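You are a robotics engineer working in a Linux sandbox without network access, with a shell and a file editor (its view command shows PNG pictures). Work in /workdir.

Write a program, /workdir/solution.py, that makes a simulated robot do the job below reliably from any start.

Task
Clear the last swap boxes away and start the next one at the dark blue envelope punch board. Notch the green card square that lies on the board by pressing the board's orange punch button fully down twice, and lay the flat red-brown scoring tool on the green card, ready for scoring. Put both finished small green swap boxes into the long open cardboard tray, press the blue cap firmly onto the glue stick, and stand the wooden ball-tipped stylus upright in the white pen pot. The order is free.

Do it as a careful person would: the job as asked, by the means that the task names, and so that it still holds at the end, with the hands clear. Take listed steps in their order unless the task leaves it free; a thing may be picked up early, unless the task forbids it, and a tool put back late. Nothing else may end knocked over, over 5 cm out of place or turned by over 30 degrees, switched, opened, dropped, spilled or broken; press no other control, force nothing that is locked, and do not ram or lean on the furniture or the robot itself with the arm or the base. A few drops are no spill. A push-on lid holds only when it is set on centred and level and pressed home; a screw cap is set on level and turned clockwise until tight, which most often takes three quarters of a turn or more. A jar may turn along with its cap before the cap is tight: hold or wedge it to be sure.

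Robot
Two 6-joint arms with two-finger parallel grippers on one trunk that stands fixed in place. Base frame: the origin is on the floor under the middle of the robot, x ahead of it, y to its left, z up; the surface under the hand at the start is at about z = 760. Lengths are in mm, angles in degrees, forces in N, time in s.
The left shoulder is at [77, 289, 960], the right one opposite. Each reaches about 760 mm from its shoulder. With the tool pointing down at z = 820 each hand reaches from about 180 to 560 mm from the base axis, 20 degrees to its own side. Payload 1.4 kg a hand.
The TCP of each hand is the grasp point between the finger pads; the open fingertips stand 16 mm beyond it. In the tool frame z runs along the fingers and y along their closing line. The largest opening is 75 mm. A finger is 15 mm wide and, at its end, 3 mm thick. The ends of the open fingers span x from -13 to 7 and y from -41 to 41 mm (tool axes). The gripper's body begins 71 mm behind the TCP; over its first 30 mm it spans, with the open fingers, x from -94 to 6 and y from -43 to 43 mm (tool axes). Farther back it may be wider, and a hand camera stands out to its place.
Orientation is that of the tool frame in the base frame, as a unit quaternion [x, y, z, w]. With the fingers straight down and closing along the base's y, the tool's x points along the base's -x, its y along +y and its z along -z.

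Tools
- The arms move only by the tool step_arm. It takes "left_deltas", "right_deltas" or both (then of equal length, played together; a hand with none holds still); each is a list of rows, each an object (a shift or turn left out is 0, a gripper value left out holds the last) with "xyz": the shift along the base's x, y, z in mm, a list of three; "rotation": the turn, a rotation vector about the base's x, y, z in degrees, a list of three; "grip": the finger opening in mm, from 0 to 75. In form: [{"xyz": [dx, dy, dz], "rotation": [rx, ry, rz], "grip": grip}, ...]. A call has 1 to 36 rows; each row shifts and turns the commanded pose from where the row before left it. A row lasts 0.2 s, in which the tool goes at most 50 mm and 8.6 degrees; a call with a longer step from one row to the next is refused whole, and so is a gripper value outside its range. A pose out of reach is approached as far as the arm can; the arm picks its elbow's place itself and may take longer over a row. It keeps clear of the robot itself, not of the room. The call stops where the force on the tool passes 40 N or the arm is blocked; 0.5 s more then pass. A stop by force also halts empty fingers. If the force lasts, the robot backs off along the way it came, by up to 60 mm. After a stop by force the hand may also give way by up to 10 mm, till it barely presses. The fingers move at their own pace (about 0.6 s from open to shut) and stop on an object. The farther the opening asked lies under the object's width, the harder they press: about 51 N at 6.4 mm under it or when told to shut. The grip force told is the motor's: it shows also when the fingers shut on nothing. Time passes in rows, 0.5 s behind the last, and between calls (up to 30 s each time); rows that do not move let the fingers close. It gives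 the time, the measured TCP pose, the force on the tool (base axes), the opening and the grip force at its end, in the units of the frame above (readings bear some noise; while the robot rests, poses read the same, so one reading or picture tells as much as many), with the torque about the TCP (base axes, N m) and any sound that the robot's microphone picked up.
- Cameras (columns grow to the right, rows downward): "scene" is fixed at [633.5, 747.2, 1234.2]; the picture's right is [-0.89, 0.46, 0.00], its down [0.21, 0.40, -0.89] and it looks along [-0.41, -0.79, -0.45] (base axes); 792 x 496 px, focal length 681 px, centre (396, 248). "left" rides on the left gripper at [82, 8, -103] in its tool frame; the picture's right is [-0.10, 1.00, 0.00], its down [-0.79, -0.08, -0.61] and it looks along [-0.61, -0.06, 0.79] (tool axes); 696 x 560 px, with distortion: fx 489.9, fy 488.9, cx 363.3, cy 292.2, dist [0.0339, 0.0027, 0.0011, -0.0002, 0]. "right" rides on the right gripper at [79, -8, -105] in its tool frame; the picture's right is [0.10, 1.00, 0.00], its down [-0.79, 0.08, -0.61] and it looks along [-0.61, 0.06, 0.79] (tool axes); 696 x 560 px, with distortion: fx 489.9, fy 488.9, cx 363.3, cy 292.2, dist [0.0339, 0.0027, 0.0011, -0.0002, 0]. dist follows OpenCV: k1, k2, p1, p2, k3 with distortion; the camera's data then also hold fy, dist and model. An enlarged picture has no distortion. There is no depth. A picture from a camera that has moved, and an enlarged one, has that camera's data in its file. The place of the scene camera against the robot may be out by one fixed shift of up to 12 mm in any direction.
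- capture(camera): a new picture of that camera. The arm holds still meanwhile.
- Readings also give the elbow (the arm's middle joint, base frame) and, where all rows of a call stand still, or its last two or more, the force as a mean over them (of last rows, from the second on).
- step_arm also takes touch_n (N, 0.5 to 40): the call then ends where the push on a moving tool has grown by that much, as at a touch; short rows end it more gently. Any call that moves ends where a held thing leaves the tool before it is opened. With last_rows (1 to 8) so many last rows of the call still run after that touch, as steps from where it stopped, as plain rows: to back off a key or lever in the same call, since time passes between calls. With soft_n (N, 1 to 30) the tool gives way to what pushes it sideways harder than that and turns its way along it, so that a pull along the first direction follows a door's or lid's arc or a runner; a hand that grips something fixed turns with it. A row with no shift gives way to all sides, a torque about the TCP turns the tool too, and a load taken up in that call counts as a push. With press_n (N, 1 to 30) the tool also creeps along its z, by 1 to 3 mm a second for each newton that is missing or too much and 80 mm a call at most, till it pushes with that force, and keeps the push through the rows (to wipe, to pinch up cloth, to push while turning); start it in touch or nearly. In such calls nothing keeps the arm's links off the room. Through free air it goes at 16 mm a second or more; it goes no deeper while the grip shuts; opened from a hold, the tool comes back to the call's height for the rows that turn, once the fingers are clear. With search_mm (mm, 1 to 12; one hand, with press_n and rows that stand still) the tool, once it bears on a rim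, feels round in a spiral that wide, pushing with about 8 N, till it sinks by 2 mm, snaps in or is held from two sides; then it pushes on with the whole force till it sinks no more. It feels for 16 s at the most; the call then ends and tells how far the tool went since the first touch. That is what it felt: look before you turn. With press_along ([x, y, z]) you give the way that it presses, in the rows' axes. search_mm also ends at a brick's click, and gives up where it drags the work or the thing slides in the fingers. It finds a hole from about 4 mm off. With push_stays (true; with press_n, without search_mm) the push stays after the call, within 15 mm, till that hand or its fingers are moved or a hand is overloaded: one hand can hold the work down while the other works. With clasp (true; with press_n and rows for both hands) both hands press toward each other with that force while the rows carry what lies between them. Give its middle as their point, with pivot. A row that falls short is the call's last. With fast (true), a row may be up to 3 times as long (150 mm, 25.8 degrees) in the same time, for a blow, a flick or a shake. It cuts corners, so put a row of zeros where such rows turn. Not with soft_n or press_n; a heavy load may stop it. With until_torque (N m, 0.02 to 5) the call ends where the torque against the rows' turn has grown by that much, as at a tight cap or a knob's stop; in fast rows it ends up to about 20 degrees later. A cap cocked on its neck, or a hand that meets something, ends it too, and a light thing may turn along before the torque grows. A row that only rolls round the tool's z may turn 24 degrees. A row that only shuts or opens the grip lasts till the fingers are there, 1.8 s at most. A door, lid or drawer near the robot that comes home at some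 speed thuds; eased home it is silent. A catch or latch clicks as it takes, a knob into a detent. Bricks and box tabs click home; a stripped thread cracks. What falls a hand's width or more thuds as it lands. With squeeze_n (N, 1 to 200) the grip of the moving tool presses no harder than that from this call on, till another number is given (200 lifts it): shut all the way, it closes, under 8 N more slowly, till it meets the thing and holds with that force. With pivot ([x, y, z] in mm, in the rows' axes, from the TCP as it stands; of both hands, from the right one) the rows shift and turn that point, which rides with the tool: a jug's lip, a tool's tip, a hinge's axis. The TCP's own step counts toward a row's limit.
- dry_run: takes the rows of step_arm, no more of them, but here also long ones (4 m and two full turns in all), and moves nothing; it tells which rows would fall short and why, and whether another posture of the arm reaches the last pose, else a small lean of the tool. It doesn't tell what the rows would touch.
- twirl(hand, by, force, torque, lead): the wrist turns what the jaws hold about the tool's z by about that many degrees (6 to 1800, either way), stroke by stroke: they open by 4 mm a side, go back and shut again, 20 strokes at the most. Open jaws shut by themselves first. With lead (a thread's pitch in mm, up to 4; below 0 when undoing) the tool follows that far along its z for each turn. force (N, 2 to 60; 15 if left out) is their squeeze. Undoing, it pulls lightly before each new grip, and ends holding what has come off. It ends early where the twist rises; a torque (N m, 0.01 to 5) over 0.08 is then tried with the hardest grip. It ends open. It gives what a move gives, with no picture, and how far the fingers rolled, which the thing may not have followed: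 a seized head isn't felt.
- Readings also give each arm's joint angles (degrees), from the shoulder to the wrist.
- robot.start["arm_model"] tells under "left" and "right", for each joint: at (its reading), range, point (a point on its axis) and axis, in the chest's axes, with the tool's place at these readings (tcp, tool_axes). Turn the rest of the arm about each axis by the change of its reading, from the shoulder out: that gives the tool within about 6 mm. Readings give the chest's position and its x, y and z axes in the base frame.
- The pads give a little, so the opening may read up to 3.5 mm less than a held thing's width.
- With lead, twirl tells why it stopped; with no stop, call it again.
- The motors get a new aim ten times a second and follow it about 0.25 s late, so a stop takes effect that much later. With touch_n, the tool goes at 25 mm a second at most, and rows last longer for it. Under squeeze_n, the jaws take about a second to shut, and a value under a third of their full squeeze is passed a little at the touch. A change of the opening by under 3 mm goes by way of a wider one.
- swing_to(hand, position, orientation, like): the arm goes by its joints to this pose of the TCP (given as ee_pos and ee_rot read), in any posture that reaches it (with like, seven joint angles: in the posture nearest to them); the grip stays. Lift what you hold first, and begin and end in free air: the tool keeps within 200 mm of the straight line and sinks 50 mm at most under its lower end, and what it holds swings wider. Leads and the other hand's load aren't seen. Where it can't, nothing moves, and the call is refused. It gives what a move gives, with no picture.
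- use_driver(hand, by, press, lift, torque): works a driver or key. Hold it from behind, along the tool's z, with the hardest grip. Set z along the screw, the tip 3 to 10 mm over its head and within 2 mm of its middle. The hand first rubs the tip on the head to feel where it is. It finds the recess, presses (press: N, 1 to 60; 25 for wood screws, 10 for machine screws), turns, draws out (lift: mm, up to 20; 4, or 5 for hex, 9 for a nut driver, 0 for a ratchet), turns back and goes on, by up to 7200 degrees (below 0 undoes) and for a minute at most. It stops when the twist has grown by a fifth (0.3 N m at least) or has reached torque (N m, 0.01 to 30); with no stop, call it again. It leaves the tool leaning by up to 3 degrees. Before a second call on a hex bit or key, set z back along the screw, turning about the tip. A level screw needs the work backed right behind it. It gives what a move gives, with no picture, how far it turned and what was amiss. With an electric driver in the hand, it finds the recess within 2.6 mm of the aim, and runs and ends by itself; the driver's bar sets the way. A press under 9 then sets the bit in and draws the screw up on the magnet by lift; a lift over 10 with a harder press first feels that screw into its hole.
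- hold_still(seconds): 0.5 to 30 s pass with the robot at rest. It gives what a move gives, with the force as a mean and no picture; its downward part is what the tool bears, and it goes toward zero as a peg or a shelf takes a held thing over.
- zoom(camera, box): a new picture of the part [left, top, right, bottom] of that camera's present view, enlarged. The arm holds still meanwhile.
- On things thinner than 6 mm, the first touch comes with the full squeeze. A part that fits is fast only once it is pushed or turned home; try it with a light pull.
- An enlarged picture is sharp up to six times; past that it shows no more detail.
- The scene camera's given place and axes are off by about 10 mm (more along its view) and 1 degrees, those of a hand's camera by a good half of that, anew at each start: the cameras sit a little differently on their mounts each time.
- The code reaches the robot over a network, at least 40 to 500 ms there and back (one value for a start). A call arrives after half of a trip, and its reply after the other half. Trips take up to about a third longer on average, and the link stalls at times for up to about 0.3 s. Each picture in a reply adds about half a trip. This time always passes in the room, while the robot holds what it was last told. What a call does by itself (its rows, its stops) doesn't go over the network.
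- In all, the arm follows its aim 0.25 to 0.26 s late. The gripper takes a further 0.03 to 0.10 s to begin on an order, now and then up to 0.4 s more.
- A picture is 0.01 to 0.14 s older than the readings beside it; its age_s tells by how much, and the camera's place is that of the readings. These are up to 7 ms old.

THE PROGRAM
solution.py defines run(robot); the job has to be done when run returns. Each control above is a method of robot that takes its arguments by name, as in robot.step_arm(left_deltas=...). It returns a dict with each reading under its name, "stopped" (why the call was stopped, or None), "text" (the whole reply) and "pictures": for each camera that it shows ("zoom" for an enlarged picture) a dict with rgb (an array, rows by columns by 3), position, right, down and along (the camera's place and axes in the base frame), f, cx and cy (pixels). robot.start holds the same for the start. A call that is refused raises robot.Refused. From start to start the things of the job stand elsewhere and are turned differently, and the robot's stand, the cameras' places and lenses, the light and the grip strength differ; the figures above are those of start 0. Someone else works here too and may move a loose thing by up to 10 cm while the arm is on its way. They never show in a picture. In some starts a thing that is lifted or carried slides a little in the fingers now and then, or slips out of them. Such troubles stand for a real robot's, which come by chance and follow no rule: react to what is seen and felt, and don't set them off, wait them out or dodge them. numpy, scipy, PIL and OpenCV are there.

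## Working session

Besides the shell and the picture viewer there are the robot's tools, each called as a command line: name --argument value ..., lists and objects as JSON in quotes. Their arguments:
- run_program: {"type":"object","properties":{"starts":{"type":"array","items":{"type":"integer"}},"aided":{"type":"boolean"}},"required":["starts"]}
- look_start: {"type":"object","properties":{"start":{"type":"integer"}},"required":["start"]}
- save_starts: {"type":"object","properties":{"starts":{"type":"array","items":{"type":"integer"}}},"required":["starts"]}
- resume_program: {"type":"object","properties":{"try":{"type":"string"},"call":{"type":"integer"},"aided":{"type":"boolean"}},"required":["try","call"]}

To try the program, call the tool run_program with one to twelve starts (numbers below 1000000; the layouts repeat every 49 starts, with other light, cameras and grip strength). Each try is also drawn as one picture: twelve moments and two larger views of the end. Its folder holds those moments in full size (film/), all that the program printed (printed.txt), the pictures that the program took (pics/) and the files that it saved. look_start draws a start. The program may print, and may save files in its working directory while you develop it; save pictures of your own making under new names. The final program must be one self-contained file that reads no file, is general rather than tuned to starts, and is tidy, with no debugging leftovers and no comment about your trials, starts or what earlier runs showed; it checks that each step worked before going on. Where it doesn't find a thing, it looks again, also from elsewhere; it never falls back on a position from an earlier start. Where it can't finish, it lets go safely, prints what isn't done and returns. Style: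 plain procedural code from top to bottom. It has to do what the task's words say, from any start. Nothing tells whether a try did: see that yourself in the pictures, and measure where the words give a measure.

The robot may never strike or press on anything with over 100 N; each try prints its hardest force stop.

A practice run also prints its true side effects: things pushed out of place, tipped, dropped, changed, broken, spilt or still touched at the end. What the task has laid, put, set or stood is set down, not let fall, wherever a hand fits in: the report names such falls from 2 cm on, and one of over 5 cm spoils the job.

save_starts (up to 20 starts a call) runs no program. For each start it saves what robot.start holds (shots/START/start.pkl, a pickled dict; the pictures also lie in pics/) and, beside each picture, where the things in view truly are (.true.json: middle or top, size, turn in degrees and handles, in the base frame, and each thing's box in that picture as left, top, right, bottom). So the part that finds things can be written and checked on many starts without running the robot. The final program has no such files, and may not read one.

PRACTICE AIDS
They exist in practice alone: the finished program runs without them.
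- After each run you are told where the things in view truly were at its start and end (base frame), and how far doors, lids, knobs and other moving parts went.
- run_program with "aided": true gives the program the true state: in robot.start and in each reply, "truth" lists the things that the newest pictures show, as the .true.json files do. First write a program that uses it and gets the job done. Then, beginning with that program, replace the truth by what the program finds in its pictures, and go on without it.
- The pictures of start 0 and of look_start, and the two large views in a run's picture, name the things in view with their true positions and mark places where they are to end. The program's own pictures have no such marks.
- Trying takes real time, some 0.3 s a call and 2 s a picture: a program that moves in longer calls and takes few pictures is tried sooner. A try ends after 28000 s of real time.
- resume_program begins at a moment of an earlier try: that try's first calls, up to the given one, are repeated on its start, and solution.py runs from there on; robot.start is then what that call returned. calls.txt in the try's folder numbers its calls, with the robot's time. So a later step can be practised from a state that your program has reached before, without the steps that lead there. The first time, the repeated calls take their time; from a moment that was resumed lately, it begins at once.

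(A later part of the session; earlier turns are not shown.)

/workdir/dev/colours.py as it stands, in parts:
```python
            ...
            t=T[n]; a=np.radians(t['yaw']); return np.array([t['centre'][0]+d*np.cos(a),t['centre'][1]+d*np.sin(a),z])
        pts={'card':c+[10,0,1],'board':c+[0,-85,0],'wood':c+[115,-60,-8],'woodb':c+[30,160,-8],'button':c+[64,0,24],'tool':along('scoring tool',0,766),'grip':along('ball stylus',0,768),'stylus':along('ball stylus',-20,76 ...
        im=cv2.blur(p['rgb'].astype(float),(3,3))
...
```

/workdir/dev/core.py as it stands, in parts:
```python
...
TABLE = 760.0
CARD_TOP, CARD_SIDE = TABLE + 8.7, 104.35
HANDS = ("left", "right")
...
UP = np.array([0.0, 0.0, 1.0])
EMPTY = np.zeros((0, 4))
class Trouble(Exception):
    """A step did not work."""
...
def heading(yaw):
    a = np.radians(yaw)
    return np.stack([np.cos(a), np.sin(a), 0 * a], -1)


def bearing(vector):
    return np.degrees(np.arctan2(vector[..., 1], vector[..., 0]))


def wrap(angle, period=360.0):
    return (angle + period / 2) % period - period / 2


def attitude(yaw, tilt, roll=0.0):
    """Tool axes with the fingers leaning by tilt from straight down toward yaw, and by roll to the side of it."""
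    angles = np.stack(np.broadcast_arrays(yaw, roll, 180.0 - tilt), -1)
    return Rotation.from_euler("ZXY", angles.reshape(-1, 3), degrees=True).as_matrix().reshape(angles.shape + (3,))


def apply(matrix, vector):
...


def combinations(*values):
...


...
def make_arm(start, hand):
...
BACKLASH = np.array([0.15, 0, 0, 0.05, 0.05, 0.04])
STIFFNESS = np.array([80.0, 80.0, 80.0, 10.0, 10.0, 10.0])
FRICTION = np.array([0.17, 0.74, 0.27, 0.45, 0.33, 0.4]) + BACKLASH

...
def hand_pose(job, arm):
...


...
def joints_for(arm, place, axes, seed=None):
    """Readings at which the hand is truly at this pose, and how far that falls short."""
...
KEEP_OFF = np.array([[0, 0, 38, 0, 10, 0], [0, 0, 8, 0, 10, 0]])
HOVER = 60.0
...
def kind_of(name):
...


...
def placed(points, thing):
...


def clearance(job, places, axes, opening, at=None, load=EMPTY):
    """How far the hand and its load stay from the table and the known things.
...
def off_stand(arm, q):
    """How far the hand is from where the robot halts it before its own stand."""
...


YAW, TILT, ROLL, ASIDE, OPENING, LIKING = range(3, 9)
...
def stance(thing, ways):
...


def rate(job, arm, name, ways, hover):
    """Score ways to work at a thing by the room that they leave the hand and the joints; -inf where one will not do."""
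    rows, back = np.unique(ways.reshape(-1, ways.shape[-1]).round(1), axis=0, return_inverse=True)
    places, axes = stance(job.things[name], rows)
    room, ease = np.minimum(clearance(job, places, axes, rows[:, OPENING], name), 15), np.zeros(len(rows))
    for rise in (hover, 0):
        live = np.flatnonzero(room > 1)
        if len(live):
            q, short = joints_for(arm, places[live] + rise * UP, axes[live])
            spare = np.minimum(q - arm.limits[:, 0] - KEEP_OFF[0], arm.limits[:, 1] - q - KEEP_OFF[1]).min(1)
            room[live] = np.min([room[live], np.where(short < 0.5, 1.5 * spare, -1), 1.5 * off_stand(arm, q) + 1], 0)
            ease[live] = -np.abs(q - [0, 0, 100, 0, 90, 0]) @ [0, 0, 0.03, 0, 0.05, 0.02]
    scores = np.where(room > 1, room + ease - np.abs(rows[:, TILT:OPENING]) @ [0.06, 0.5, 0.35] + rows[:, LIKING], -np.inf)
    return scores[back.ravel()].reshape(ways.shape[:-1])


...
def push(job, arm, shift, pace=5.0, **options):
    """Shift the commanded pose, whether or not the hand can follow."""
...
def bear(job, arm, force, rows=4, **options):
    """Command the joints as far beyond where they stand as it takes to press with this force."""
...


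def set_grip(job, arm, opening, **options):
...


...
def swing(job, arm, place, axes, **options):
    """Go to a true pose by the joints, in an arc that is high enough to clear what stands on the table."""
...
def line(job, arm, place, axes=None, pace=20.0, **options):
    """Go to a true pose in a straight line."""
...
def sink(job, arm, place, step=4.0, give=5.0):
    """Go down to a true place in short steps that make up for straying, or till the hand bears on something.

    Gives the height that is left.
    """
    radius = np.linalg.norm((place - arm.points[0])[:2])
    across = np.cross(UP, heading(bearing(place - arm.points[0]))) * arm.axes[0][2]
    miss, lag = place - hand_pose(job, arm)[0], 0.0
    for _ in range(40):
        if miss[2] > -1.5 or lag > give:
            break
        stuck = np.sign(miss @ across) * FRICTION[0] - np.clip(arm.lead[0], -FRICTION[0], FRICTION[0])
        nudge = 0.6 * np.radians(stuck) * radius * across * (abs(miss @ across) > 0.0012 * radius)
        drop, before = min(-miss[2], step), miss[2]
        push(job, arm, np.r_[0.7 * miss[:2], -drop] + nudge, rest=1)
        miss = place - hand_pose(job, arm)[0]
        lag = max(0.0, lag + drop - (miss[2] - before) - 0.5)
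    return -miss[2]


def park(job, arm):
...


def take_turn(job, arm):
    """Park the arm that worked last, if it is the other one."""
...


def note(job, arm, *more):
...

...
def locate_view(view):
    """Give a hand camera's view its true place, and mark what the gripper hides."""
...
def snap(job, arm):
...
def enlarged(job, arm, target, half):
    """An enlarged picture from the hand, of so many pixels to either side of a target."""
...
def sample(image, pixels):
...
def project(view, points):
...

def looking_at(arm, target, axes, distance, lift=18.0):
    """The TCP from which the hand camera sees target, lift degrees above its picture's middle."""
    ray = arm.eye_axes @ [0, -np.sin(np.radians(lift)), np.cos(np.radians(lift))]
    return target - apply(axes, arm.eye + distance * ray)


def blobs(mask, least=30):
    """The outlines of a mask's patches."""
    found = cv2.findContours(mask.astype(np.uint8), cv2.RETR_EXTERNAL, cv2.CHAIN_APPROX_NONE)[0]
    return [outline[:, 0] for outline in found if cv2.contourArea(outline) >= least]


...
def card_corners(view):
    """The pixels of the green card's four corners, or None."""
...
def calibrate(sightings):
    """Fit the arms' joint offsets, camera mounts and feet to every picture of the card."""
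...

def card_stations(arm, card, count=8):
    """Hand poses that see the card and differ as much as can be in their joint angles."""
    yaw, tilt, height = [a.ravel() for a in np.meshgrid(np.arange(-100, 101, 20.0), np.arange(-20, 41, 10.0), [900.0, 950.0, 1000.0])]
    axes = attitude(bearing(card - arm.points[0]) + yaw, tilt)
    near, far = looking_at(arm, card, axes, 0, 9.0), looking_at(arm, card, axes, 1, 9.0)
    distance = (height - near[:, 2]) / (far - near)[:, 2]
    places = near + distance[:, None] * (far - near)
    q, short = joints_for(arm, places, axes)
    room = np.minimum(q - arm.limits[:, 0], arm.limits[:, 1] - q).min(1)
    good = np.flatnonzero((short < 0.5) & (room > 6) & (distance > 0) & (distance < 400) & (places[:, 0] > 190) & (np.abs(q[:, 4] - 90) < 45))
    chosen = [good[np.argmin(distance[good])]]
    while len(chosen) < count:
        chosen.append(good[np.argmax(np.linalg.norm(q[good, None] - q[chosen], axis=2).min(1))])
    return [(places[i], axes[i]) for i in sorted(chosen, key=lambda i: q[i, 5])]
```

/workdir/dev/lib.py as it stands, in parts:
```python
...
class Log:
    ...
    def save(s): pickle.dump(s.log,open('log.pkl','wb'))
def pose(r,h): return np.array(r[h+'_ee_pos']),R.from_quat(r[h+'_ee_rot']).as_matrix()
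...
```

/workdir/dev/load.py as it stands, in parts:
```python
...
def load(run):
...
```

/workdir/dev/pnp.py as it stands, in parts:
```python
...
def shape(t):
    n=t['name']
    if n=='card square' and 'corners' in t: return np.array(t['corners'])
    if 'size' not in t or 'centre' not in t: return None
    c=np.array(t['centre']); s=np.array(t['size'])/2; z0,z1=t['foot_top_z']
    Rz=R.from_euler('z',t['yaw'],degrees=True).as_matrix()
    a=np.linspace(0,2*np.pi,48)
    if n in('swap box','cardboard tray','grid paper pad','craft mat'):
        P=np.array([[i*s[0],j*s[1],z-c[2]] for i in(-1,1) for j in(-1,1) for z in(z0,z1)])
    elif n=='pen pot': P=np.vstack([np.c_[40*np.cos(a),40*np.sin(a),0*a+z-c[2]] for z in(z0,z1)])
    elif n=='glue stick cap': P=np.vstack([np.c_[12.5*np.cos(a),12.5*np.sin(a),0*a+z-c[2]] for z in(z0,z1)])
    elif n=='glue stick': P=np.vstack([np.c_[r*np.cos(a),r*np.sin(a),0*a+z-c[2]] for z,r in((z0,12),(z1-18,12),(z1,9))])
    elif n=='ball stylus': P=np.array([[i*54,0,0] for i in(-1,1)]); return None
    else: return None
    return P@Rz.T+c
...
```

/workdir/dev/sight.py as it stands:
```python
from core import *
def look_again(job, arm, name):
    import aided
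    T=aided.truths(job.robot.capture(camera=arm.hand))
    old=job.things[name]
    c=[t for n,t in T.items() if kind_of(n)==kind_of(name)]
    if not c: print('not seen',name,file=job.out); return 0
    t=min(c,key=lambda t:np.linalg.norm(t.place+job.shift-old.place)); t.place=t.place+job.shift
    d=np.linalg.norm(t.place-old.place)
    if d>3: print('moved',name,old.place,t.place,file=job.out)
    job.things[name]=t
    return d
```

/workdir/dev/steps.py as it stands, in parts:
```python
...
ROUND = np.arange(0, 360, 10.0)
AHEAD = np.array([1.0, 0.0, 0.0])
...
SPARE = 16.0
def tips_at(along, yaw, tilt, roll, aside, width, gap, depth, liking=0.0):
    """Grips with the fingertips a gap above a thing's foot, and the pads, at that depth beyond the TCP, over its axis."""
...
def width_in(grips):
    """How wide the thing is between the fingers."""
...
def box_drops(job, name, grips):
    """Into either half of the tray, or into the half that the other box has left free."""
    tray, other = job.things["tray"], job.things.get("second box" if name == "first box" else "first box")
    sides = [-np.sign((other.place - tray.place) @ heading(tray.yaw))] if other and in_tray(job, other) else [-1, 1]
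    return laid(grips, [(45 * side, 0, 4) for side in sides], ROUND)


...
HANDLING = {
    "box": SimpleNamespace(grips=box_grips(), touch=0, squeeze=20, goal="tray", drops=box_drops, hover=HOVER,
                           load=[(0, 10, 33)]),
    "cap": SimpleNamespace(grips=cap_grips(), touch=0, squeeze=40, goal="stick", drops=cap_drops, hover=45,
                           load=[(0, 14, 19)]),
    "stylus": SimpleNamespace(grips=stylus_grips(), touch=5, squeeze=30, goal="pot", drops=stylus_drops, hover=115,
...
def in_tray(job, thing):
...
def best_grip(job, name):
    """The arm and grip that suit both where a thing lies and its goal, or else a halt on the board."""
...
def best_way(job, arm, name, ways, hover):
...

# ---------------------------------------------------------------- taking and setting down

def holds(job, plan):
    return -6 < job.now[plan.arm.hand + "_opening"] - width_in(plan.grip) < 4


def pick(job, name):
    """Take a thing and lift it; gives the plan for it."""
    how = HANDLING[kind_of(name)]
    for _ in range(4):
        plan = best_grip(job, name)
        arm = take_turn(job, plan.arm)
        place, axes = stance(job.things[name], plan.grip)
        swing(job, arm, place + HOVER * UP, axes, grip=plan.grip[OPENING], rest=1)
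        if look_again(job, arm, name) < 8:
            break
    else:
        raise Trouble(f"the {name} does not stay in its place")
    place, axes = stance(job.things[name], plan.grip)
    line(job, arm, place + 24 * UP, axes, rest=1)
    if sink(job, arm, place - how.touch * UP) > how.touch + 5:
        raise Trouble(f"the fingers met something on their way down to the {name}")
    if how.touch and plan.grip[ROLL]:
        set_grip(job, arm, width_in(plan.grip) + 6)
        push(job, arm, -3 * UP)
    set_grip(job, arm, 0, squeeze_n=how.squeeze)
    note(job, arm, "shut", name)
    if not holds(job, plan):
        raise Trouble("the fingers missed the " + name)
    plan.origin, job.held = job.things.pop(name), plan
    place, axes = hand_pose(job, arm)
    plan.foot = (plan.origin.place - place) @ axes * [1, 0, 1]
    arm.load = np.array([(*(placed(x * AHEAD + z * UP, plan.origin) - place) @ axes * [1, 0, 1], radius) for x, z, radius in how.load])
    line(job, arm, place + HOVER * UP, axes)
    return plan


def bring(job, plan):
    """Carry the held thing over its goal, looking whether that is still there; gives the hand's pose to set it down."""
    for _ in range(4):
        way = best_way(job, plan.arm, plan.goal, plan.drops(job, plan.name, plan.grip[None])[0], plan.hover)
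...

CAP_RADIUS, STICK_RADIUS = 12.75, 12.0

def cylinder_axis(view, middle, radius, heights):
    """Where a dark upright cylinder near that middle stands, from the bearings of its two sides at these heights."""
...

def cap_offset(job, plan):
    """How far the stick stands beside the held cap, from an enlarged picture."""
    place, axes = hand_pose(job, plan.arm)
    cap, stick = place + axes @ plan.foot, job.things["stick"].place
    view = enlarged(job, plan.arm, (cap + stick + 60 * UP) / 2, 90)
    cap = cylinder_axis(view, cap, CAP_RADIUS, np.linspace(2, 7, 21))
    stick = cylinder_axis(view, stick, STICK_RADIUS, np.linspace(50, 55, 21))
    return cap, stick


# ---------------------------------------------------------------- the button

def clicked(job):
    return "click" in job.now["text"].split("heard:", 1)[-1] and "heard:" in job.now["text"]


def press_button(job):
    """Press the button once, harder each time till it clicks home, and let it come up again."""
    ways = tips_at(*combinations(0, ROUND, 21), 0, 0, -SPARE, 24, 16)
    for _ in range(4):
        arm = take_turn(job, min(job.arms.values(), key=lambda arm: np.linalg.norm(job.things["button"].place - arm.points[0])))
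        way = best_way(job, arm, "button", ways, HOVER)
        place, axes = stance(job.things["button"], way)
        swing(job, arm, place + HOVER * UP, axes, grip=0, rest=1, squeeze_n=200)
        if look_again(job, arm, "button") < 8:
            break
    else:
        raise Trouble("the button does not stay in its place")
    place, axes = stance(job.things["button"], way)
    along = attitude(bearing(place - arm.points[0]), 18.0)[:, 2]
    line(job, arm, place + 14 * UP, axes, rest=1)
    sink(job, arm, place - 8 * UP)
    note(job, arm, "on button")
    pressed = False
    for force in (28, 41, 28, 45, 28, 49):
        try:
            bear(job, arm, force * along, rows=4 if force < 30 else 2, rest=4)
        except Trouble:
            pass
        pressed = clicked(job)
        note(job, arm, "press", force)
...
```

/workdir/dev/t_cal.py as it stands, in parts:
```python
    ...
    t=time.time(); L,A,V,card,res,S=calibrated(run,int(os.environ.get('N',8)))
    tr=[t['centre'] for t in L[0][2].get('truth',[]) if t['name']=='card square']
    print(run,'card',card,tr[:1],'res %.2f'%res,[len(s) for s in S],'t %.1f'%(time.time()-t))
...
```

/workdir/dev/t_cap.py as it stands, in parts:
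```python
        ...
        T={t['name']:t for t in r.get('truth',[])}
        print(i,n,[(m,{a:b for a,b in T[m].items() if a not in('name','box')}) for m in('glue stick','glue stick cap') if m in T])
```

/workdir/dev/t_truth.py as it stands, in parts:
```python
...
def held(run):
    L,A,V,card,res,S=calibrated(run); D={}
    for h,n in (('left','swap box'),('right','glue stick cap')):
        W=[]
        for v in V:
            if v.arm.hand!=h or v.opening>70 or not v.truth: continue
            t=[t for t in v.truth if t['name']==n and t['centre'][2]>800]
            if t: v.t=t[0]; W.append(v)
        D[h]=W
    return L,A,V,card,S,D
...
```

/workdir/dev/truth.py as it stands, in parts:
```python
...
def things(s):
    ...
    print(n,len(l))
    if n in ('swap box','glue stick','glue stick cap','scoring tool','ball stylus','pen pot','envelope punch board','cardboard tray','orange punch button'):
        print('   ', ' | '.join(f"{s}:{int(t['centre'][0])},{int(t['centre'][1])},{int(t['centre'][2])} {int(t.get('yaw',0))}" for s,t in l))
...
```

View /workdir/view/m1.png

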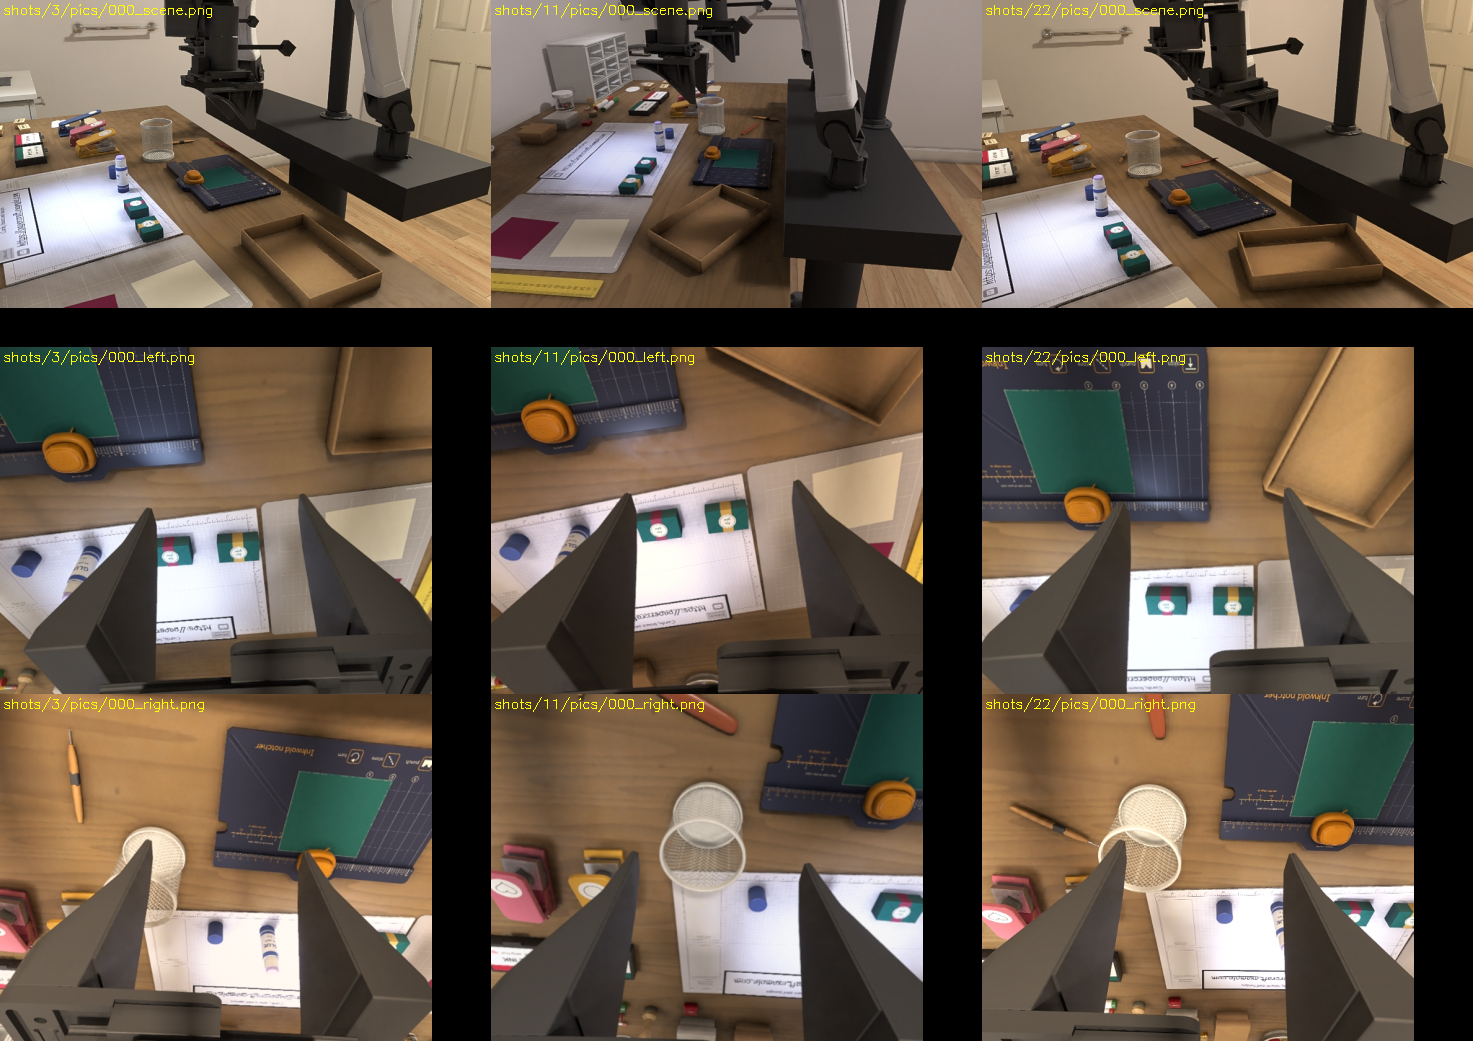

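```bash
cd /workdir && cp dev/core.py dev/core_c3.py && cp dev/steps.py dev/steps_c3.py && python3 - <<'E'
s=open('dev/core.py').read()
s=s.replace("FRICTION = np.array([0.17, 0.74, 0.27, 0.45, 0.33, 0.4]) + BACKLASH","FRICTION = np.array([0.18, 0.6, 0.45, 0.32, 0.32, 0.35]) + BACKLASH")
# perch + rate
s=s.replace('''def rate(job, arm, name, ways, hover):''','''def perch(place, axes, hover):
    """Above a place of work and drawn back from it, so that the hand camera has it in view."""
    return place + hover * UP - axes[..., 2] * [60, 60, 0]


def joint_room(arm, places, axes):
    """The joint readings for these poses, and how far they stay from the joints' ends and the robot's stand."""
    q, short = joints_for(arm, places, axes)
    spare = np.minimum(q - arm.limits[:, 0] - KEEP_OFF[0], arm.limits[:, 1] - q - KEEP_OFF[1]).min(1)
    return q, np.minimum(np.where(short < 0.5, 1.5 * spare, -1), 1.5 * off_stand(arm, q) + 1)


def rate(job, arm, name, ways, hover):''')
s=s.replace('''    for rise in (hover, 0):
        live = np.flatnonzero(room > 1)
        if len(live):
            q, short = joints_for(arm, places[live] + rise * UP, axes[live])
            spare = np.minimum(q - arm.limits[:, 0] - KEEP_OFF[0], arm.limits[:, 1] - q - KEEP_OFF[1]).min(1)
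            room[live] = np.min([room[live], np.where(short < 0.5, 1.5 * spare, -1), 1.5 * off_stand(arm, q) + 1], 0)
''','''    for halts in (places + hover * UP, perch(places, axes, hover), places):
        live = np.flatnonzero(room > 1)
        if len(live):
            q, spare = joint_room(arm, halts[live], axes[live])
            room[live] = np.minimum(room[live], spare)
''')
s=s.replace('''        if miss[2] > -1.5 or lag > give:
            break''','''        if miss[2] > -1.5 or lag > give + 10 * (job.now[arm.hand + "_wrist_force"][2] < 3):
            break''')
a=s.index('def card_stations')
s=s[:a]+'''def stations(job, arm, target, distances, lift):
    """Free hand poses whose camera has a target at these distances, lift degrees above its picture's middle."""
    yaw, tilt, distance = combinations(np.arange(-100, 101, 20.0), np.arange(-30, 41, 10.0), distances)
    axes = attitude(bearing(target - arm.points[0]) + yaw, tilt)
    ray = arm.eye_axes @ [0, -np.sin(np.radians(lift)), np.cos(np.radians(lift))]
    places = target - apply(axes, arm.eye + np.outer(distance, ray))
    q, spare = joint_room(arm, places, axes)
    good = (spare > 5) & (clearance(job, places, axes, 75, load=arm.load) > 22) & (np.abs(q[:, 4] - 90) < 45)
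    if not good.any():
        raise Trouble("the hand has no room to look")
    return [values[good] for values in (places, axes, q, yaw, tilt, distance)]


def card_stations(job, arm, card, count=8):
    """Hand poses that see the card and differ as much as can be in their joint angles."""
    places, axes, q, _, _, distance = stations(job, arm, card, np.arange(240, 400, 35.0), 9.0)
    chosen = [np.argmin(distance)]
    while len(chosen) < count:
        chosen.append(np.argmax(np.linalg.norm(q[:, None] - q[chosen], axis=2).min(1)))
    return [(places[i], axes[i]) for i in sorted(chosen, key=lambda i: q[i, 5])]
'''
a=s.index('def looking_at'); b=s.index('def blobs')
s=s[:a]+s[b:]
open('dev/core.py','w').write(s)
E
cat > dev/t_cov.py <<'E'
import sys; sys.path.insert(0,'/workdir/dev')
from core import *
import pickle
np.set_printoptions(precision=1,suppress=True,linewidth=220)
st=pickle.load(open('/workdir/shots/3/start.pkl','rb'))
job=SimpleNamespace(arms={h:make_arm(st,h) for h in HANDS},things={},clutter=[(400,0,1000,860)])
for c in ((335,0),(285,100),(385,0),(385,100)):
  for h,arm in job.arms.items():
    card=np.array([*c,CARD_TOP]); print(c,h,len(stations(job,arm,card,np.arange(240,400,35.),9)[0]),[(int(p[2]),*joints_for(arm,p,a)[0].round().astype(int).tolist()) for p,a in card_stations(job,arm,card)])
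X,Y=np.meshgrid(np.arange(150,700,20.),np.arange(600,-600,-20.),indexing='ij'); G=np.stack([X,Y,0*X+770],-1); cov=0*X
for h,arm in job.arms.items():
    side=np.sign(arm.points[0][1])
    for r,az in ((230,0),(370,-15),(370,30),(510,25),(510,-10)):
        t=arm.points[0]*[1,1,0]+r*heading(-side*az)+TABLE*UP
        P,A,q,yaw,tilt,d=stations(job,arm,t,np.arange(300,421,30.),16)
        i=np.argmin(np.abs(yaw)+np.abs(tilt+10)+0.3*np.abs(d-390)); print(h,r,az,P[i],yaw[i],tilt[i],d[i],q[i])
        v=SimpleNamespace(arm=arm,lens=arm.lens,q=q[i],slack=0,read=(P[i]+A[i]@arm.eye,A[i]@arm.eye_axes),rgb=np.zeros((560,696,3)),opening=75); locate_view(v)
        cov+=sample(v.free,project(v,G))>0.5
for row,x in zip(cov,X[:,0]): print(int(x),''.join(' 123456789'[int(c)] for c in row))
E
python3 dev/t_cov.py
```

```text
(335, 0) left 138 [(896, 18, 42, 66, 83, 62, -113), (912, 68, 36, 82, 67, 120, -78), (915, 20, -20, 137, 42, 68, -44), (975, 45, -1, 105, 65, 90, -2), (896, 66, -18, 140, 33, 108, 35), (912, 43, 42, 64, 81, 84, 35), (914, 34, 30, 86, 64, 70, 86), (896, 78, 38, 72, 81, 118, 113)]
(335, 0) right 138 [(896, 18, 42, 65, 83, 62, -113), (913, 68, 36, 82, 67, 120, -78), (896, 25, -15, 137, 33, 70, -38), (997, 46, 17, 81, 82, 90, -2), (914, 71, -25, 139, 42, 110, 40), (948, 58, 10, 99, 64, 98, 50), (913, 27, 34, 85, 66, 60, 78), (914, 85, 19, 97, 68, 120, 99)]
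(285, 100) left 169 [(925, 12, 14, 99, 73, 71, -111), (912, 69, 17, 111, 61, 119, -71), (896, 2, -38, 149, 52, 64, -56), (997, 35, -5, 105, 79, 90, -27), (902, 55, -26, 141, 47, 101, 32), (912, 23, 36, 83, 84, 71, 37), (912, 33, 7, 115, 57, 80, 92), (915, 93, 5, 115, 72, 118, 114)]
(285, 100) right 99 [(905, 60, 47, 55, 78, 90, -101), (914, 29, 10, 109, 50, 62, -69), (914, 58, -20, 138, 31, 89, -2), (966, 59, 33, 64, 82, 90, -1), (921, 68, 26, 85, 62, 97, 47), (914, 91, 5, 114, 49, 118, 67), (913, 42, 45, 66, 73, 60, 81), (901, 78, 43, 62, 78, 110, 98)]
(385, 0) left 110 [(902, 25, 42, 63, 77, 70, -98), (912, 61, 44, 69, 72, 120, -80), (915, 10, 7, 112, 51, 61, -70), (915, 40, -24, 140, 33, 89, -3), (966, 42, 29, 70, 80, 90, -1), (921, 50, 22, 90, 61, 97, 47), (915, 74, 3, 117, 50, 118, 69), (935, 46, 40, 60, 79, 90, 103)]
(385, 0) right 110 [(935, 40, 44, 53, 82, 90, -103), (914, 10, 7, 112, 51, 61, -71), (914, 40, -25, 140, 33, 89, -3), (966, 41, 29, 71, 80, 90, -1), (921, 50, 22, 90, 61, 97, 47), (914, 74, 3, 117, 50, 118, 69), (913, 24, 41, 73, 70, 60, 80), (925, 64, 40, 62, 82, 110, 102)]
(385, 100) left 152 [(896, 0, 37, 75, 80, 62, -115), (912, 53, 31, 90, 65, 120, -77), (915, 0, -26, 140, 46, 67, -48), (975, 29, -7, 110, 66, 90, -2), (912, 29, 38, 71, 80, 87, 17), (896, 53, -24, 143, 36, 109, 37), (912, 10, 29, 93, 64, 61, 76), (921, 44, 30, 78, 75, 99, 112)]
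(385, 100) right 50 [(914, 22, 44, 58, 77, 60, -89), (896, 28, 22, 97, 45, 64, -59), (921, 44, 42, 58, 72, 83, -47), (914, 49, -7, 128, 28, 89, -2), (921, 50, 34, 72, 63, 90, -1), (925, 59, 15, 99, 47, 99, 26), (914, 76, 15, 102, 49, 117, 62), (921, 59, 48, 48, 80, 99, 68)]
left 230 0 [283.1 303.9 966. ] 0.0 -10.0 330.0 [ -0.8   8.  101.2  80.4  90.1  -0.7]
left 370 -15 [364.2 386.9 989.6] 0.0 0.0 360.0 [-15.8  19.5  78.8  81.1  90.   -0.8]
left 370 30 [336.5 146.1 989.6] 0.0 0.0 360.0 [29.2 19.5 78.8 81.1 90.  -0.8]
left 510 25 [ 426.5  135.9 1002.3] 0.0 10.0 390.0 [24.1 31.4 57.4 80.4 89.8 -0.8]
left 510 -10 [ 454.3  375.9 1002.3] 0.0 10.0 390.0 [-10.9  31.4  57.4  80.4  89.8  -0.8]
right 230 0 [ 282.6 -304.2  966.3] 0.0 -10.0 330.0 [ -0.8   7.9 101.3  80.4  90.1  -0.8]
right 370 -15 [ 363.6 -386.8  989.7] 0.0 0.0 360.0 [-15.8  19.4  78.9  81.1  90.   -0.8]
right 370 30 [ 336.  -146.5  989.7] 0.0 0.0 360.0 [29.2 19.4 78.9 81.1 90.  -0.8]
right 510 25 [ 426.  -136.2 1002.4] 0.0 10.0 390.0 [24.1 31.2 57.7 80.3 89.9 -0.9]
right 510 -10 [ 453.7 -375.8 1002.4] 0.0 10.0 390.0 [-10.9  31.2  57.7  80.3  89.9  -0.9]
150                                                             
170                                                             
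190                         1     1      1                      
210              1111111111111  11222   111111111111            
230       11111111111111111111 1122222  11111111111111111111    
250       11111111111111111111122222222111111111111111111111    
270       11111111111111111123322222222332111111111111111111    
290       11111111111111111233322222222333211111111111111111    
310   1112221111111111111233333322222233333321111111111112222111
330  11112222222221111112333333322223233333332211112222222222111
350  11112222221222222242333333343433343333324332222212222222111
370 111112222211222223443333334454444444433234443322211222222111
390 111112222111222244443322233444433433332234444333221112222111
410 111122221112224333333212244444444444222233333343331111222211
430 111122111112222333333233333455445443332343333332221111122211
450 112231222212222333334443333455555433333344433332221222213322
470 122211222223333444456643334445554443333465555443332222221222
490 221112222223333445666633344444454444332566655543333222221121
510 111112222233333266666644444444444444432566666444333222221111
530 111122222233334456666544444344444344433566666534443222222111
550 111122222233344456666565333344444333336666665544444222222211
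570 111222222234444455665554333444444433325566655554444332222211
590 111222222233333323345444434444444443224445333333333333222221
610 112222223332222123344444444444444444244445433222223333332221
630 112211222222222123444443544444444444344444443222222222332322
650 122112222222222113443434544444444443443433432222222222221122
670 111112222222222111323344554444444443444332322222222222221111
690 111112222222222111322334454444444443443322322222222222222111
```

```bash
cd /workdir && cat > dev/sight.py <<'E'
from core import *

# ---------------------------------------------------------------- looking for things

NAMES = ("card", "button", "tray", "pot", "stick", "cap", "first box", "second box", "tool", "stylus")
SURVEY = ((185, 0), (230, 55), (370, 35), (510, 25), (370, -15))


def find(job, views, name, near=None, reach=0):
    import aided
    return aided.find(job, views, name, near, reach)


def find_clutter(job, views):
    import aided
    return aided.clutter(job, views)


def look_at(job, arm, target, distance, twist=0.0):
    """A picture of a target from above, from about that distance and turned by about that twist."""
    places, axes, _, yaw, tilt, far = stations(job, arm, target, distance + np.arange(-90, 31, 30), 16.0)
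    best = np.argmin(np.abs(yaw - twist) + np.abs(tilt + 5) + 0.3 * np.abs(far - distance))
    swing(job, arm, places[best], axes[best], rest=1, **({} if arm.load.size else {"grip": 75}))
    return snap(job, arm)


def survey(job, twist=0.0):
    """Look over the whole table with both hands, and note what is found."""
    views = []
    for arm in sorted(job.arms.values(), key=lambda arm: arm is not job.busy):
        take_turn(job, arm)
        for radius, inward in SURVEY:
            target = arm.points[0] * [1, 1, 0] + radius * heading(-np.sign(arm.points[0][1]) * inward) + TABLE * UP
            views.append(look_at(job, arm, target, 390, twist))
    job.things = {}
    for name in NAMES:
        thing = find(job, views, name)
        if thing and not (job.held and job.held.name == name):
            job.things[name] = thing
    job.clutter = find_clutter(job, views)


def locate(job, name):
    """Make sure that a thing's place is known."""
    for twist in (0.0, 40.0, -40.0):
        if name not in job.things:
            survey(job, twist)
    if name not in job.things:
        raise Trouble(f"the {name} cannot be found")
    return job.things[name]


def still_there(job, arm, name):
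    """Whether a thing shows, from where the hand is, about where it was; if not, it is looked for."""
    old = locate(job, name)
    thing = find(job, [snap(job, arm)], name, old, 15)
    if thing:
        job.things[name] = thing
        return True
    for twist in (0.0, 60.0, -60.0):
        thing = find(job, [look_at(job, arm, old.place, 360, twist)], name, old, 130)
        if thing:
            job.things[name] = thing
            return False
    del job.things[name]
    locate(job, name)
    return False
E
python3 - <<'E'
s=open('/workdir/dev/steps.py').read()
a=s.index('# ---------------------------------------------------------------- taking and setting down')
b=s.index('CAP_RADIUS, STICK_RADIUS'); c=s.index('def cap_offset')
s=s[:a]+'''# ---------------------------------------------------------------- taking and setting down

def holds(job, plan):
    return -6 < job.now[plan.arm.hand + "_opening"] - width_in(plan.grip) < 4


def pick(job, name):
    """Take a thing and lift it; gives the plan for it."""
    how = HANDLING[kind_of(name)]
    for _ in range(4):
        locate(job, name), locate(job, how.goal), locate(job, "card"), locate(job, "button")
        plan = best_grip(job, name)
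        arm = take_turn(job, plan.arm)
        place, axes = stance(job.things[name], plan.grip)
        swing(job, arm, perch(place, axes, HOVER), axes, grip=plan.grip[OPENING], rest=1)
        if still_there(job, arm, name):
            break
    else:
        raise Trouble(f"the {name} does not stay in its place")
    place, axes = stance(job.things[name], plan.grip)
    line(job, arm, place + 28 * UP, axes, rest=1)
    left = sink(job, arm, place - how.touch * UP)
    note(job, arm, "at", name, left)
    if left > how.touch + 5:
        raise Trouble(f"the fingers met something on their way down to the {name}")
    if how.touch and plan.grip[ROLL]:
        set_grip(job, arm, width_in(plan.grip) + 6)
        push(job, arm, -3 * UP)
    set_grip(job, arm, 0, squeeze_n=how.squeeze)
    note(job, arm, "shut", name, plan.grip)
    if not holds(job, plan):
        raise Trouble("the fingers missed the " + name)
    plan.origin, plan.pose, job.held = job.things.pop(name), hand_pose(job, arm), plan
    place, axes = plan.pose
    plan.foot = (plan.origin.place - place) @ axes * [1, 0, 1]
    arm.load = np.array([(*(placed(x * AHEAD + z * UP, plan.origin) - place) @ axes * [1, 0, 1], radius) for x, z, radius in how.load])
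    line(job, arm, place + HOVER * UP, axes)
    return plan


def bring(job, plan):
    """Carry the held thing over its goal, looking whether that is still there; gives the hand's pose to set it down."""
    for _ in range(4):
        arm = take_turn(job, plan.arm)
        if plan.goal == "pot":
            look_at(job, arm, locate(job, "pot").place + 50 * UP, 300)
            if not still_there(job, arm, "pot"):
                continue
        way = best_way(job, arm, plan.goal, plan.drops(job, plan.name, plan.grip[None])[0], plan.hover)
        place, axes = stance(job.things[plan.goal], way)
        if plan.goal == "pot":
            swing(job, arm, place + plan.hover * UP, axes, rest=1)
            snap(job, arm)
            break
        swing(job, arm, perch(place, axes, plan.hover), axes, rest=1)
        if still_there(job, arm, plan.goal):
            break
    else:
        raise Trouble(f"the {plan.goal} does not stay in its place")
    if not holds(job, plan):
        raise Trouble(f"the {plan.name} has slipped out")
    place, axes = stance(job.things[plan.goal], way)
    line(job, arm, place + plan.hover * UP, axes)
    return place, axes


def release(job, plan):
    """Open the fingers and draw the hand back; gives where the thing has been left."""
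    arm = plan.arm
    place, axes = hand_pose(job, arm)
    thing = SimpleNamespace(place=place + axes @ plan.foot, yaw=bearing(axes @ plan.pose[1].T @ heading(plan.origin.yaw)))
    set_grip(job, arm, width_in(plan.grip) + SPARE)
    job.held, arm.load = None, EMPTY
    line(job, arm, place + 45 * UP, axes, pace=12)
    line(job, arm, perch(place, axes, HOVER), axes, rest=1)
    return thing


def set_down(job, plan, place, axes):
    line(job, plan.arm, place + 14 * UP, axes, rest=1)
    left = sink(job, plan.arm, place + (1 if plan.name == 'tool' else -1) * UP)
    note(job, plan.arm, "down", left)
    if left > 14:
        raise Trouble(f"the {plan.name} met something on its way down")
    thing = release(job, plan)
    if plan.goal == "pot":
        job.done.add(plan.name)
        look_at(job, plan.arm, job.things["pot"].place + 50 * UP, 300)
    else:
        job.things[plan.name] = thing
        still_there(job, plan.arm, plan.name)


def move_thing(job, name):
    plan = pick(job, name)
    set_down(job, plan, *bring(job, plan))


# ---------------------------------------------------------------- the cap

'''+s[b:c].replace('12.75, 12.0','12.55, 12.15')+'''def cap_offset(job, plan):
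    """How far the stick stands beside the held cap, from an enlarged picture."""
    place, axes = hand_pose(job, plan.arm)
    cap, stick = place + axes @ plan.foot, job.things["stick"]
    view = enlarged(job, plan.arm, (cap + stick.place + 60 * UP) / 2, 100)
    cap = cylinder_axis(view, cap, CAP_RADIUS, np.linspace(2, 7, 21))
    stick.place = cylinder_axis(view, stick.place, STICK_RADIUS, np.linspace(50, 55, 21))
    note(job, plan.arm, "cap in hand", (cap - place) @ axes, plan.foot, "cap", cap, "stick", stick.place)
    return (stick.place - cap) * [1, 1, 0]


def heard(job, sound):
    return sound in job.now["text"].partition("heard:")[2]


def fit_cap(job, name):
    """Lower the cap over the stick's neck, aiming anew where it lands on the rim, and press it till it snaps home."""
    plan = pick(job, name)
    arm, (seat, axes) = plan.arm, bring(job, plan)
    if plan.goal != "stick":
        return set_down(job, plan, seat, axes)
    for nudge in (0, 0, 0, 1, -1, 0, 2, -2, 1, -1, 3, -3):
        line(job, arm, seat + 37 * UP, axes, pace=10, rest=1)
        offset = cap_offset(job, plan)
        seat[:2] = (hand_pose(job, arm)[0] + offset + nudge * heading(bearing(axes[:, 1]) - 90))[:2]
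        if np.linalg.norm(offset) < 4:
            sink(job, arm, seat + 24 * UP)
            note(job, arm, "aim", hand_pose(job, arm)[0] - seat)
            push(job, arm, -24 * UP, pace=3, rest=1)
            note(job, arm, "peck", hand_pose(job, arm)[0] - seat)
            if (hand_pose(job, arm)[0] - seat)[2] < 9:
                break
        line(job, arm, seat + 47 * UP, axes, pace=12)
    else:
        raise Trouble("the cap does not go over the stick's neck")
    for _ in range(12):
        if heard(job, "snap") or job.now[arm.hand + "_wrist_force"][2] > 25:
            break
        push(job, arm, -8 * UP, rest=2)
        note(job, arm, "press", hand_pose(job, arm)[0] - seat)
    snapped = heard(job, "snap")
    bear(job, arm, -UP)
    note(job, arm, "eased", hand_pose(job, arm)[0] - seat)
    job.things[name] = release(job, plan)
    still_there(job, arm, name)
    if snapped:
        job.done.add(name)


# ---------------------------------------------------------------- the button

def press_button(job, name):
    """Press the button once, harder each time till it clicks home, and let it come up again."""
    ways = tips_at(*combinations(0, ROUND, 21), 0, 0, -SPARE, 24, 16)
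    for _ in range(4):
        arm = take_turn(job, min(job.arms.values(), key=lambda arm: np.linalg.norm(locate(job, name).place - arm.points[0])))
        way = best_way(job, arm, name, ways, HOVER)
        place, axes = stance(job.things[name], way)
        swing(job, arm, perch(place, axes, HOVER), axes, grip=0, rest=1, squeeze_n=200)
        if still_there(job, arm, name):
            break
    else:
        raise Trouble("the button does not stay in its place")
    place, axes = stance(job.things[name], way)
    along = attitude(bearing(place - arm.points[0]), 18.0)[:, 2]
    line(job, arm, place + 14 * UP, axes, rest=1)
    sink(job, arm, place - 8 * UP)
    note(job, arm, "on button")
    for force in (28, 41, 28, 45, 28, 49):
        try:
            bear(job, arm, force * along, rows=4 if force < 30 else 2, rest=4)
        except Trouble:
            pass
        pressed = heard(job, "click")
        note(job, arm, "press", force)
        if pressed:
            break
    job.presses += pressed
    bear(job, arm, 0 * along)
    line(job, arm, place + 30 * UP, axes)
    if not pressed:
        raise Trouble("the button did not click")


# ---------------------------------------------------------------- the job

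CHORES = {"button": (press_button, "the card is not notched twice"),
          "first box": (move_thing, "a swap box is not in the tray"),
          "second box": (move_thing, "a swap box is not in the tray"),
          "cap": (fit_cap, "the cap is not on the glue stick"),
          "stylus": (move_thing, "the stylus is not in the pen pot"),
          "tool": (move_thing, "the scoring tool is not on the card")}


def is_done(job, name):
    thing, kind = job.things.get(name), kind_of(name)
    if kind == "button":
        return job.presses >= 2
    if kind == "stylus":
        return name in job.done and not thing
    goal = job.things.get(HANDLING[kind].goal)
    if not thing or not goal:
        return False
    if kind == "box":
        return in_tray(job, thing)
    return np.linalg.norm((thing.place - goal.place)[:2]) < 25 and (kind == "tool" or name in job.done)


def recover(job):
    """After a step has failed: put a held thing back where it was, and lift the hand clear."""
    arm, plan = job.busy, job.held
    if plan and not holds(job, plan):
        job.held, arm.load = None, EMPTY
    elif plan:
        arm = take_turn(job, plan.arm)
        line(job, arm, hand_pose(job, arm)[0] + 50 * UP)
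        swing(job, arm, plan.pose[0] + HOVER * UP, plan.pose[1])
        plan.goal = None
        return set_down(job, plan, *plan.pose)
    place = hand_pose(job, arm)[0]
    if place[2] < TABLE + 110:
        line(job, arm, place + 50 * UP, grip=min(75, job.now[arm.hand + "_opening"] + 10))


def work(job, name):
    for _ in range(5):
        if is_done(job, name):
            return
        try:
            CHORES[name][0](job, name)
        except Trouble as trouble:
            print(f"{name}: {trouble}")
            note(job, job.busy, "TROUBLE", name, trouble)
            recover(job)
'''
open('/workdir/dev/steps.py','w').write(s)
E
cat > dev/aided.py <<'E'
import sys,pickle,os,traceback
import core,sight,steps
from steps import *
from lib import Log
np.set_printoptions(precision=1,suppress=True,linewidth=200)
TN={'orange punch button':'button','cardboard tray':'tray','glue stick':'stick','glue stick cap':'cap','scoring tool':'tool','ball stylus':'stylus','pen pot':'pot','card square':'card','swap box':'box'}
def truths(truth):
    out=[]
    for t in truth:
        if 'centre' not in t or t['name'] not in TN or (t['name']=='card square' and t['centre'][2]<766): continue
        n=TN[t['name']]; p=np.array(t['centre']); p[2]={'button':768.7,'card':768.7}.get(n) or t['foot_top_z'][0]
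        out.append((n,SimpleNamespace(place=p,yaw=t.get('yaw',0) if n not in('stick','cap','pot','button') else 0.,t=t)))
    return out
def last_truth(job,count):
    T=[r['truth'] for n,k,r in job.robot.log if n=='capture' and k['camera']!='scene'][-count:]
    return [t for tr in T for t in tr]
def find(job,views,name,near,reach):
    c=[t for n,t in truths(last_truth(job,len(views))) if n==kind_of(name)]
    for t in c: t.place=t.place+job.shift
    if name=='stylus': c=[t for t in c if t.t['size'][2]<30 and t.t['foot_top_z'][1]<800]
    if 'box' in name:
        o=job.things.get('second box' if name=='first box' else 'first box')
        c=[t for t in c if not o or np.linalg.norm((t.place-o.place)[:2])>25]
    if near: c=[t for t in c if np.linalg.norm((t.place-near.place)[:2])<reach]
    if not c: print('   not seen',name,near and near.place,reach,file=job.out); return None
    t=c[-1]
    if near and kind_of(name) in('box','tray'): t.yaw=near.yaw+wrap(t.yaw-near.yaw,180)
    if near and kind_of(name)=='card': t.yaw=near.yaw+wrap(t.yaw-near.yaw,90)
    if near and np.linalg.norm(t.place-near.place)>3: print('   moved',name,near.place,t.place,near.yaw,t.yaw,file=job.out)
    return t
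def clutter(job,views):
    for t in last_truth(job,len(views)):
        if t['name']=='circle punch': return [(t['centre'][0]+dx,t['centre'][1]+dy,25,822) for dx in (-30,0,30) for dy in (0,-109)]
    return []
def watch(job):
    """print whatever has changed place, by the scene camera's truth"""
    r=job.robot.r.capture(camera='scene'); new={}
    for t in r['truth']:
        if 'centre' in t: new.setdefault(t['name'],[]).append((*t['centre'],t.get('yaw',0),t.get('tilt',0)))
    for n,l in new.items():
        for p in l:
            old=job.seen.get(n,[])
            if old and len(old)>=len(l) and min(np.abs(np.subtract(p[:3],o[:3])).max() for o in old)>3 and not (job.held and TN.get(n)==kind_of(job.held.name)):
                print('   CHANGE %.0f'%job.now['time'],n,old,'->',p,'hand',hand_pose(job,job.busy)[0],file=job.out)
        if len(l)>=len(job.seen.get(n,[])): job.seen[n]=l
def make(robot):
    rb=Log(robot); job=SimpleNamespace(robot=rb,now=rb.start,things={},clutter=[(400,0,1000,860)],held=None,done=set(),presses=0,seen={})
    job.out=open('out.txt','w',buffering=1)
    job.arms={h:make_arm(rb.start,h) for h in HANDS}; job.busy=job.arms['left']
    return job
def begin(robot,state=None):
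    job=make(robot); rb=job.robot; A=job.arms
    if state:
        vars(job).update(pickle.load(open(state,'rb'))); return job
    c=[t for n,t in truths(rb.start['truth']) if n=='card'][0].place; S=[]
    for h in ('right','left'):
        arm=take_turn(job,A[h]); seen=[]
        for p,ax in card_stations(job,arm,c):
            swing(job,arm,p,ax,rest=1); v=snap(job,arm); k=card_corners(v)
            if k is not None: seen.append((v,k))
        S.append(seen)
    card,res=calibrate(S); print(card,res,[len(s) for s in S],[(a.offsets,a.mount,a.foot) for a in A.values()],file=job.out)
    job.shift=np.r_[card[:2]-c[:2],0]
    return job
def keep(job,tag):
    pickle.dump({k:v for k,v in vars(job).items() if k not in('robot','now','out')},open(f'state_{tag}.pkl','wb')); print('STATE',tag,'calls',len(job.robot.log)-1,file=job.out)
E
cat > solution.py <<'E'
import sys; sys.path.insert(0,'/workdir/dev')
from aided import *
def run(robot):
    job=begin(robot)
    snap0=sight.snap
    def snap1(job,arm):
        watch(job); return snap0(job,arm)
    sight.snap=steps.snap=snap1
    try:
        survey(job); keep(job,'survey')
        for name in CHORES:
            work(job,name); print('==',name,is_done(job,name),file=job.out)
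        survey(job); print({n:is_done(job,n) for n in CHORES},file=job.out)
        park(job,job.busy)
    except Exception:
        traceback.print_exc(file=job.out)
    finally:
        sight.snap=steps.snap=snap0
        pickle.dump((job.arms,job.shift),open('arms.pkl','wb')); job.robot.save()
E
sed -i 's/look_again/still_there/g' dev/t_plan.py; cat dev/t_plan.py; df -h /workdir | tail -1; du -sh runs
```

```text
import os,sys,pickle,time; sys.path.insert(0,'/workdir/dev')
from steps import *
from truth import things
from aided import truths
rng=np.random.default_rng(int(sys.argv[1]))
for s in map(int,sys.argv[2:]) if sys.argv[2:] else range(39):
    st=pickle.load(open(f'/workdir/shots/{s}/start.pkl','rb')); job=SimpleNamespace(arms={h:make_arm(st,h) for h in HANDS})
    job.things=truths({'truth':things(s)}); job.clutter=job.things.pop('clutter')
    for a in job.arms.values(): set_errors(a,rng.normal(size=18)*SPREAD)
    out=[]; t0=time.time()
    for n in os.environ.get('N','first box,second box,cap,stylus,tool').split(','):
        try:
            P=best_grip(job,n); arm,g=P.arm,P.grip
            d=best_way(job,arm,P.goal,P.drops(job,n,g[None])[0],P.hover); sc=rate(job,arm,n,g,HOVER)
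            if P.drops is board_drops or sc<float(os.environ.get('B',99)): out.append('RELAY '*(P.drops is board_drops)+'%s %s x%3d y%4d t%3d r%3d a%3d %3.0f >y%4d t%3d %3.0f'%(n[:3],arm.hand[0],g[0],wrap(g[3]+job.things[n].yaw),g[4],g[5],g[6],sc,wrap(d[3]+job.things[P.goal].yaw),d[4],rate(job,arm,P.goal,d,P.hover)))
            if 'box' in n: job.things[n].place=placed(np.array([45*np.sign(d[0]),0,4]),job.things['tray'])
        except (Trouble,KeyError) as e: out.append('%s FAIL %s'%(n[:3],e))
    if out: print(s,*out,'%.0fs'%(time.time()-t0),sep='|')
/dev/vda        252G  2.4G   79G   3% /
807M	runs
```

```bash
cd /workdir && python3 - <<'E'
s=open('dev/t_plan.py').read()
s=s.replace("job.things=truths({'truth':things(s)}); job.clutter=job.things.pop('clutter')","""job.things={}; job.clutter=[]
    for n,t in sorted(truths(things(s)),key=lambda x:-x[1].place[1]): job.things[('second box' if 'first box' in job.things else 'first box') if n=='box' else n]=t
    for t in things(s):
        if t['name']=='circle punch' and 'centre' in t: job.clutter=[(t['centre'][0]+dx,t['centre'][1]+dy,25,822) for dx in (-30,0,30) for dy in (0,-109)]""")
open('dev/t_plan.py','w').write(s)
E
(B=4 timeout 560 python3 dev/t_plan.py 1 $(seq 0 19) > /tmp/p1.txt 2>&1 &) ; B=4 timeout 560 python3 dev/t_plan.py 2 $(seq 20 38) > /tmp/p2.txt 2>&1; sleep 15; cat /tmp/p1.txt /tmp/p2.txt
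```

```text
33|sty r x-48 y  -7 t 42 r 14 a  0  -4 >y 140 t-38   4|9s
38|sty r x-35 y  35 t 12 r 14 a -7  -8 >y  60 t 82 -15|14s
```

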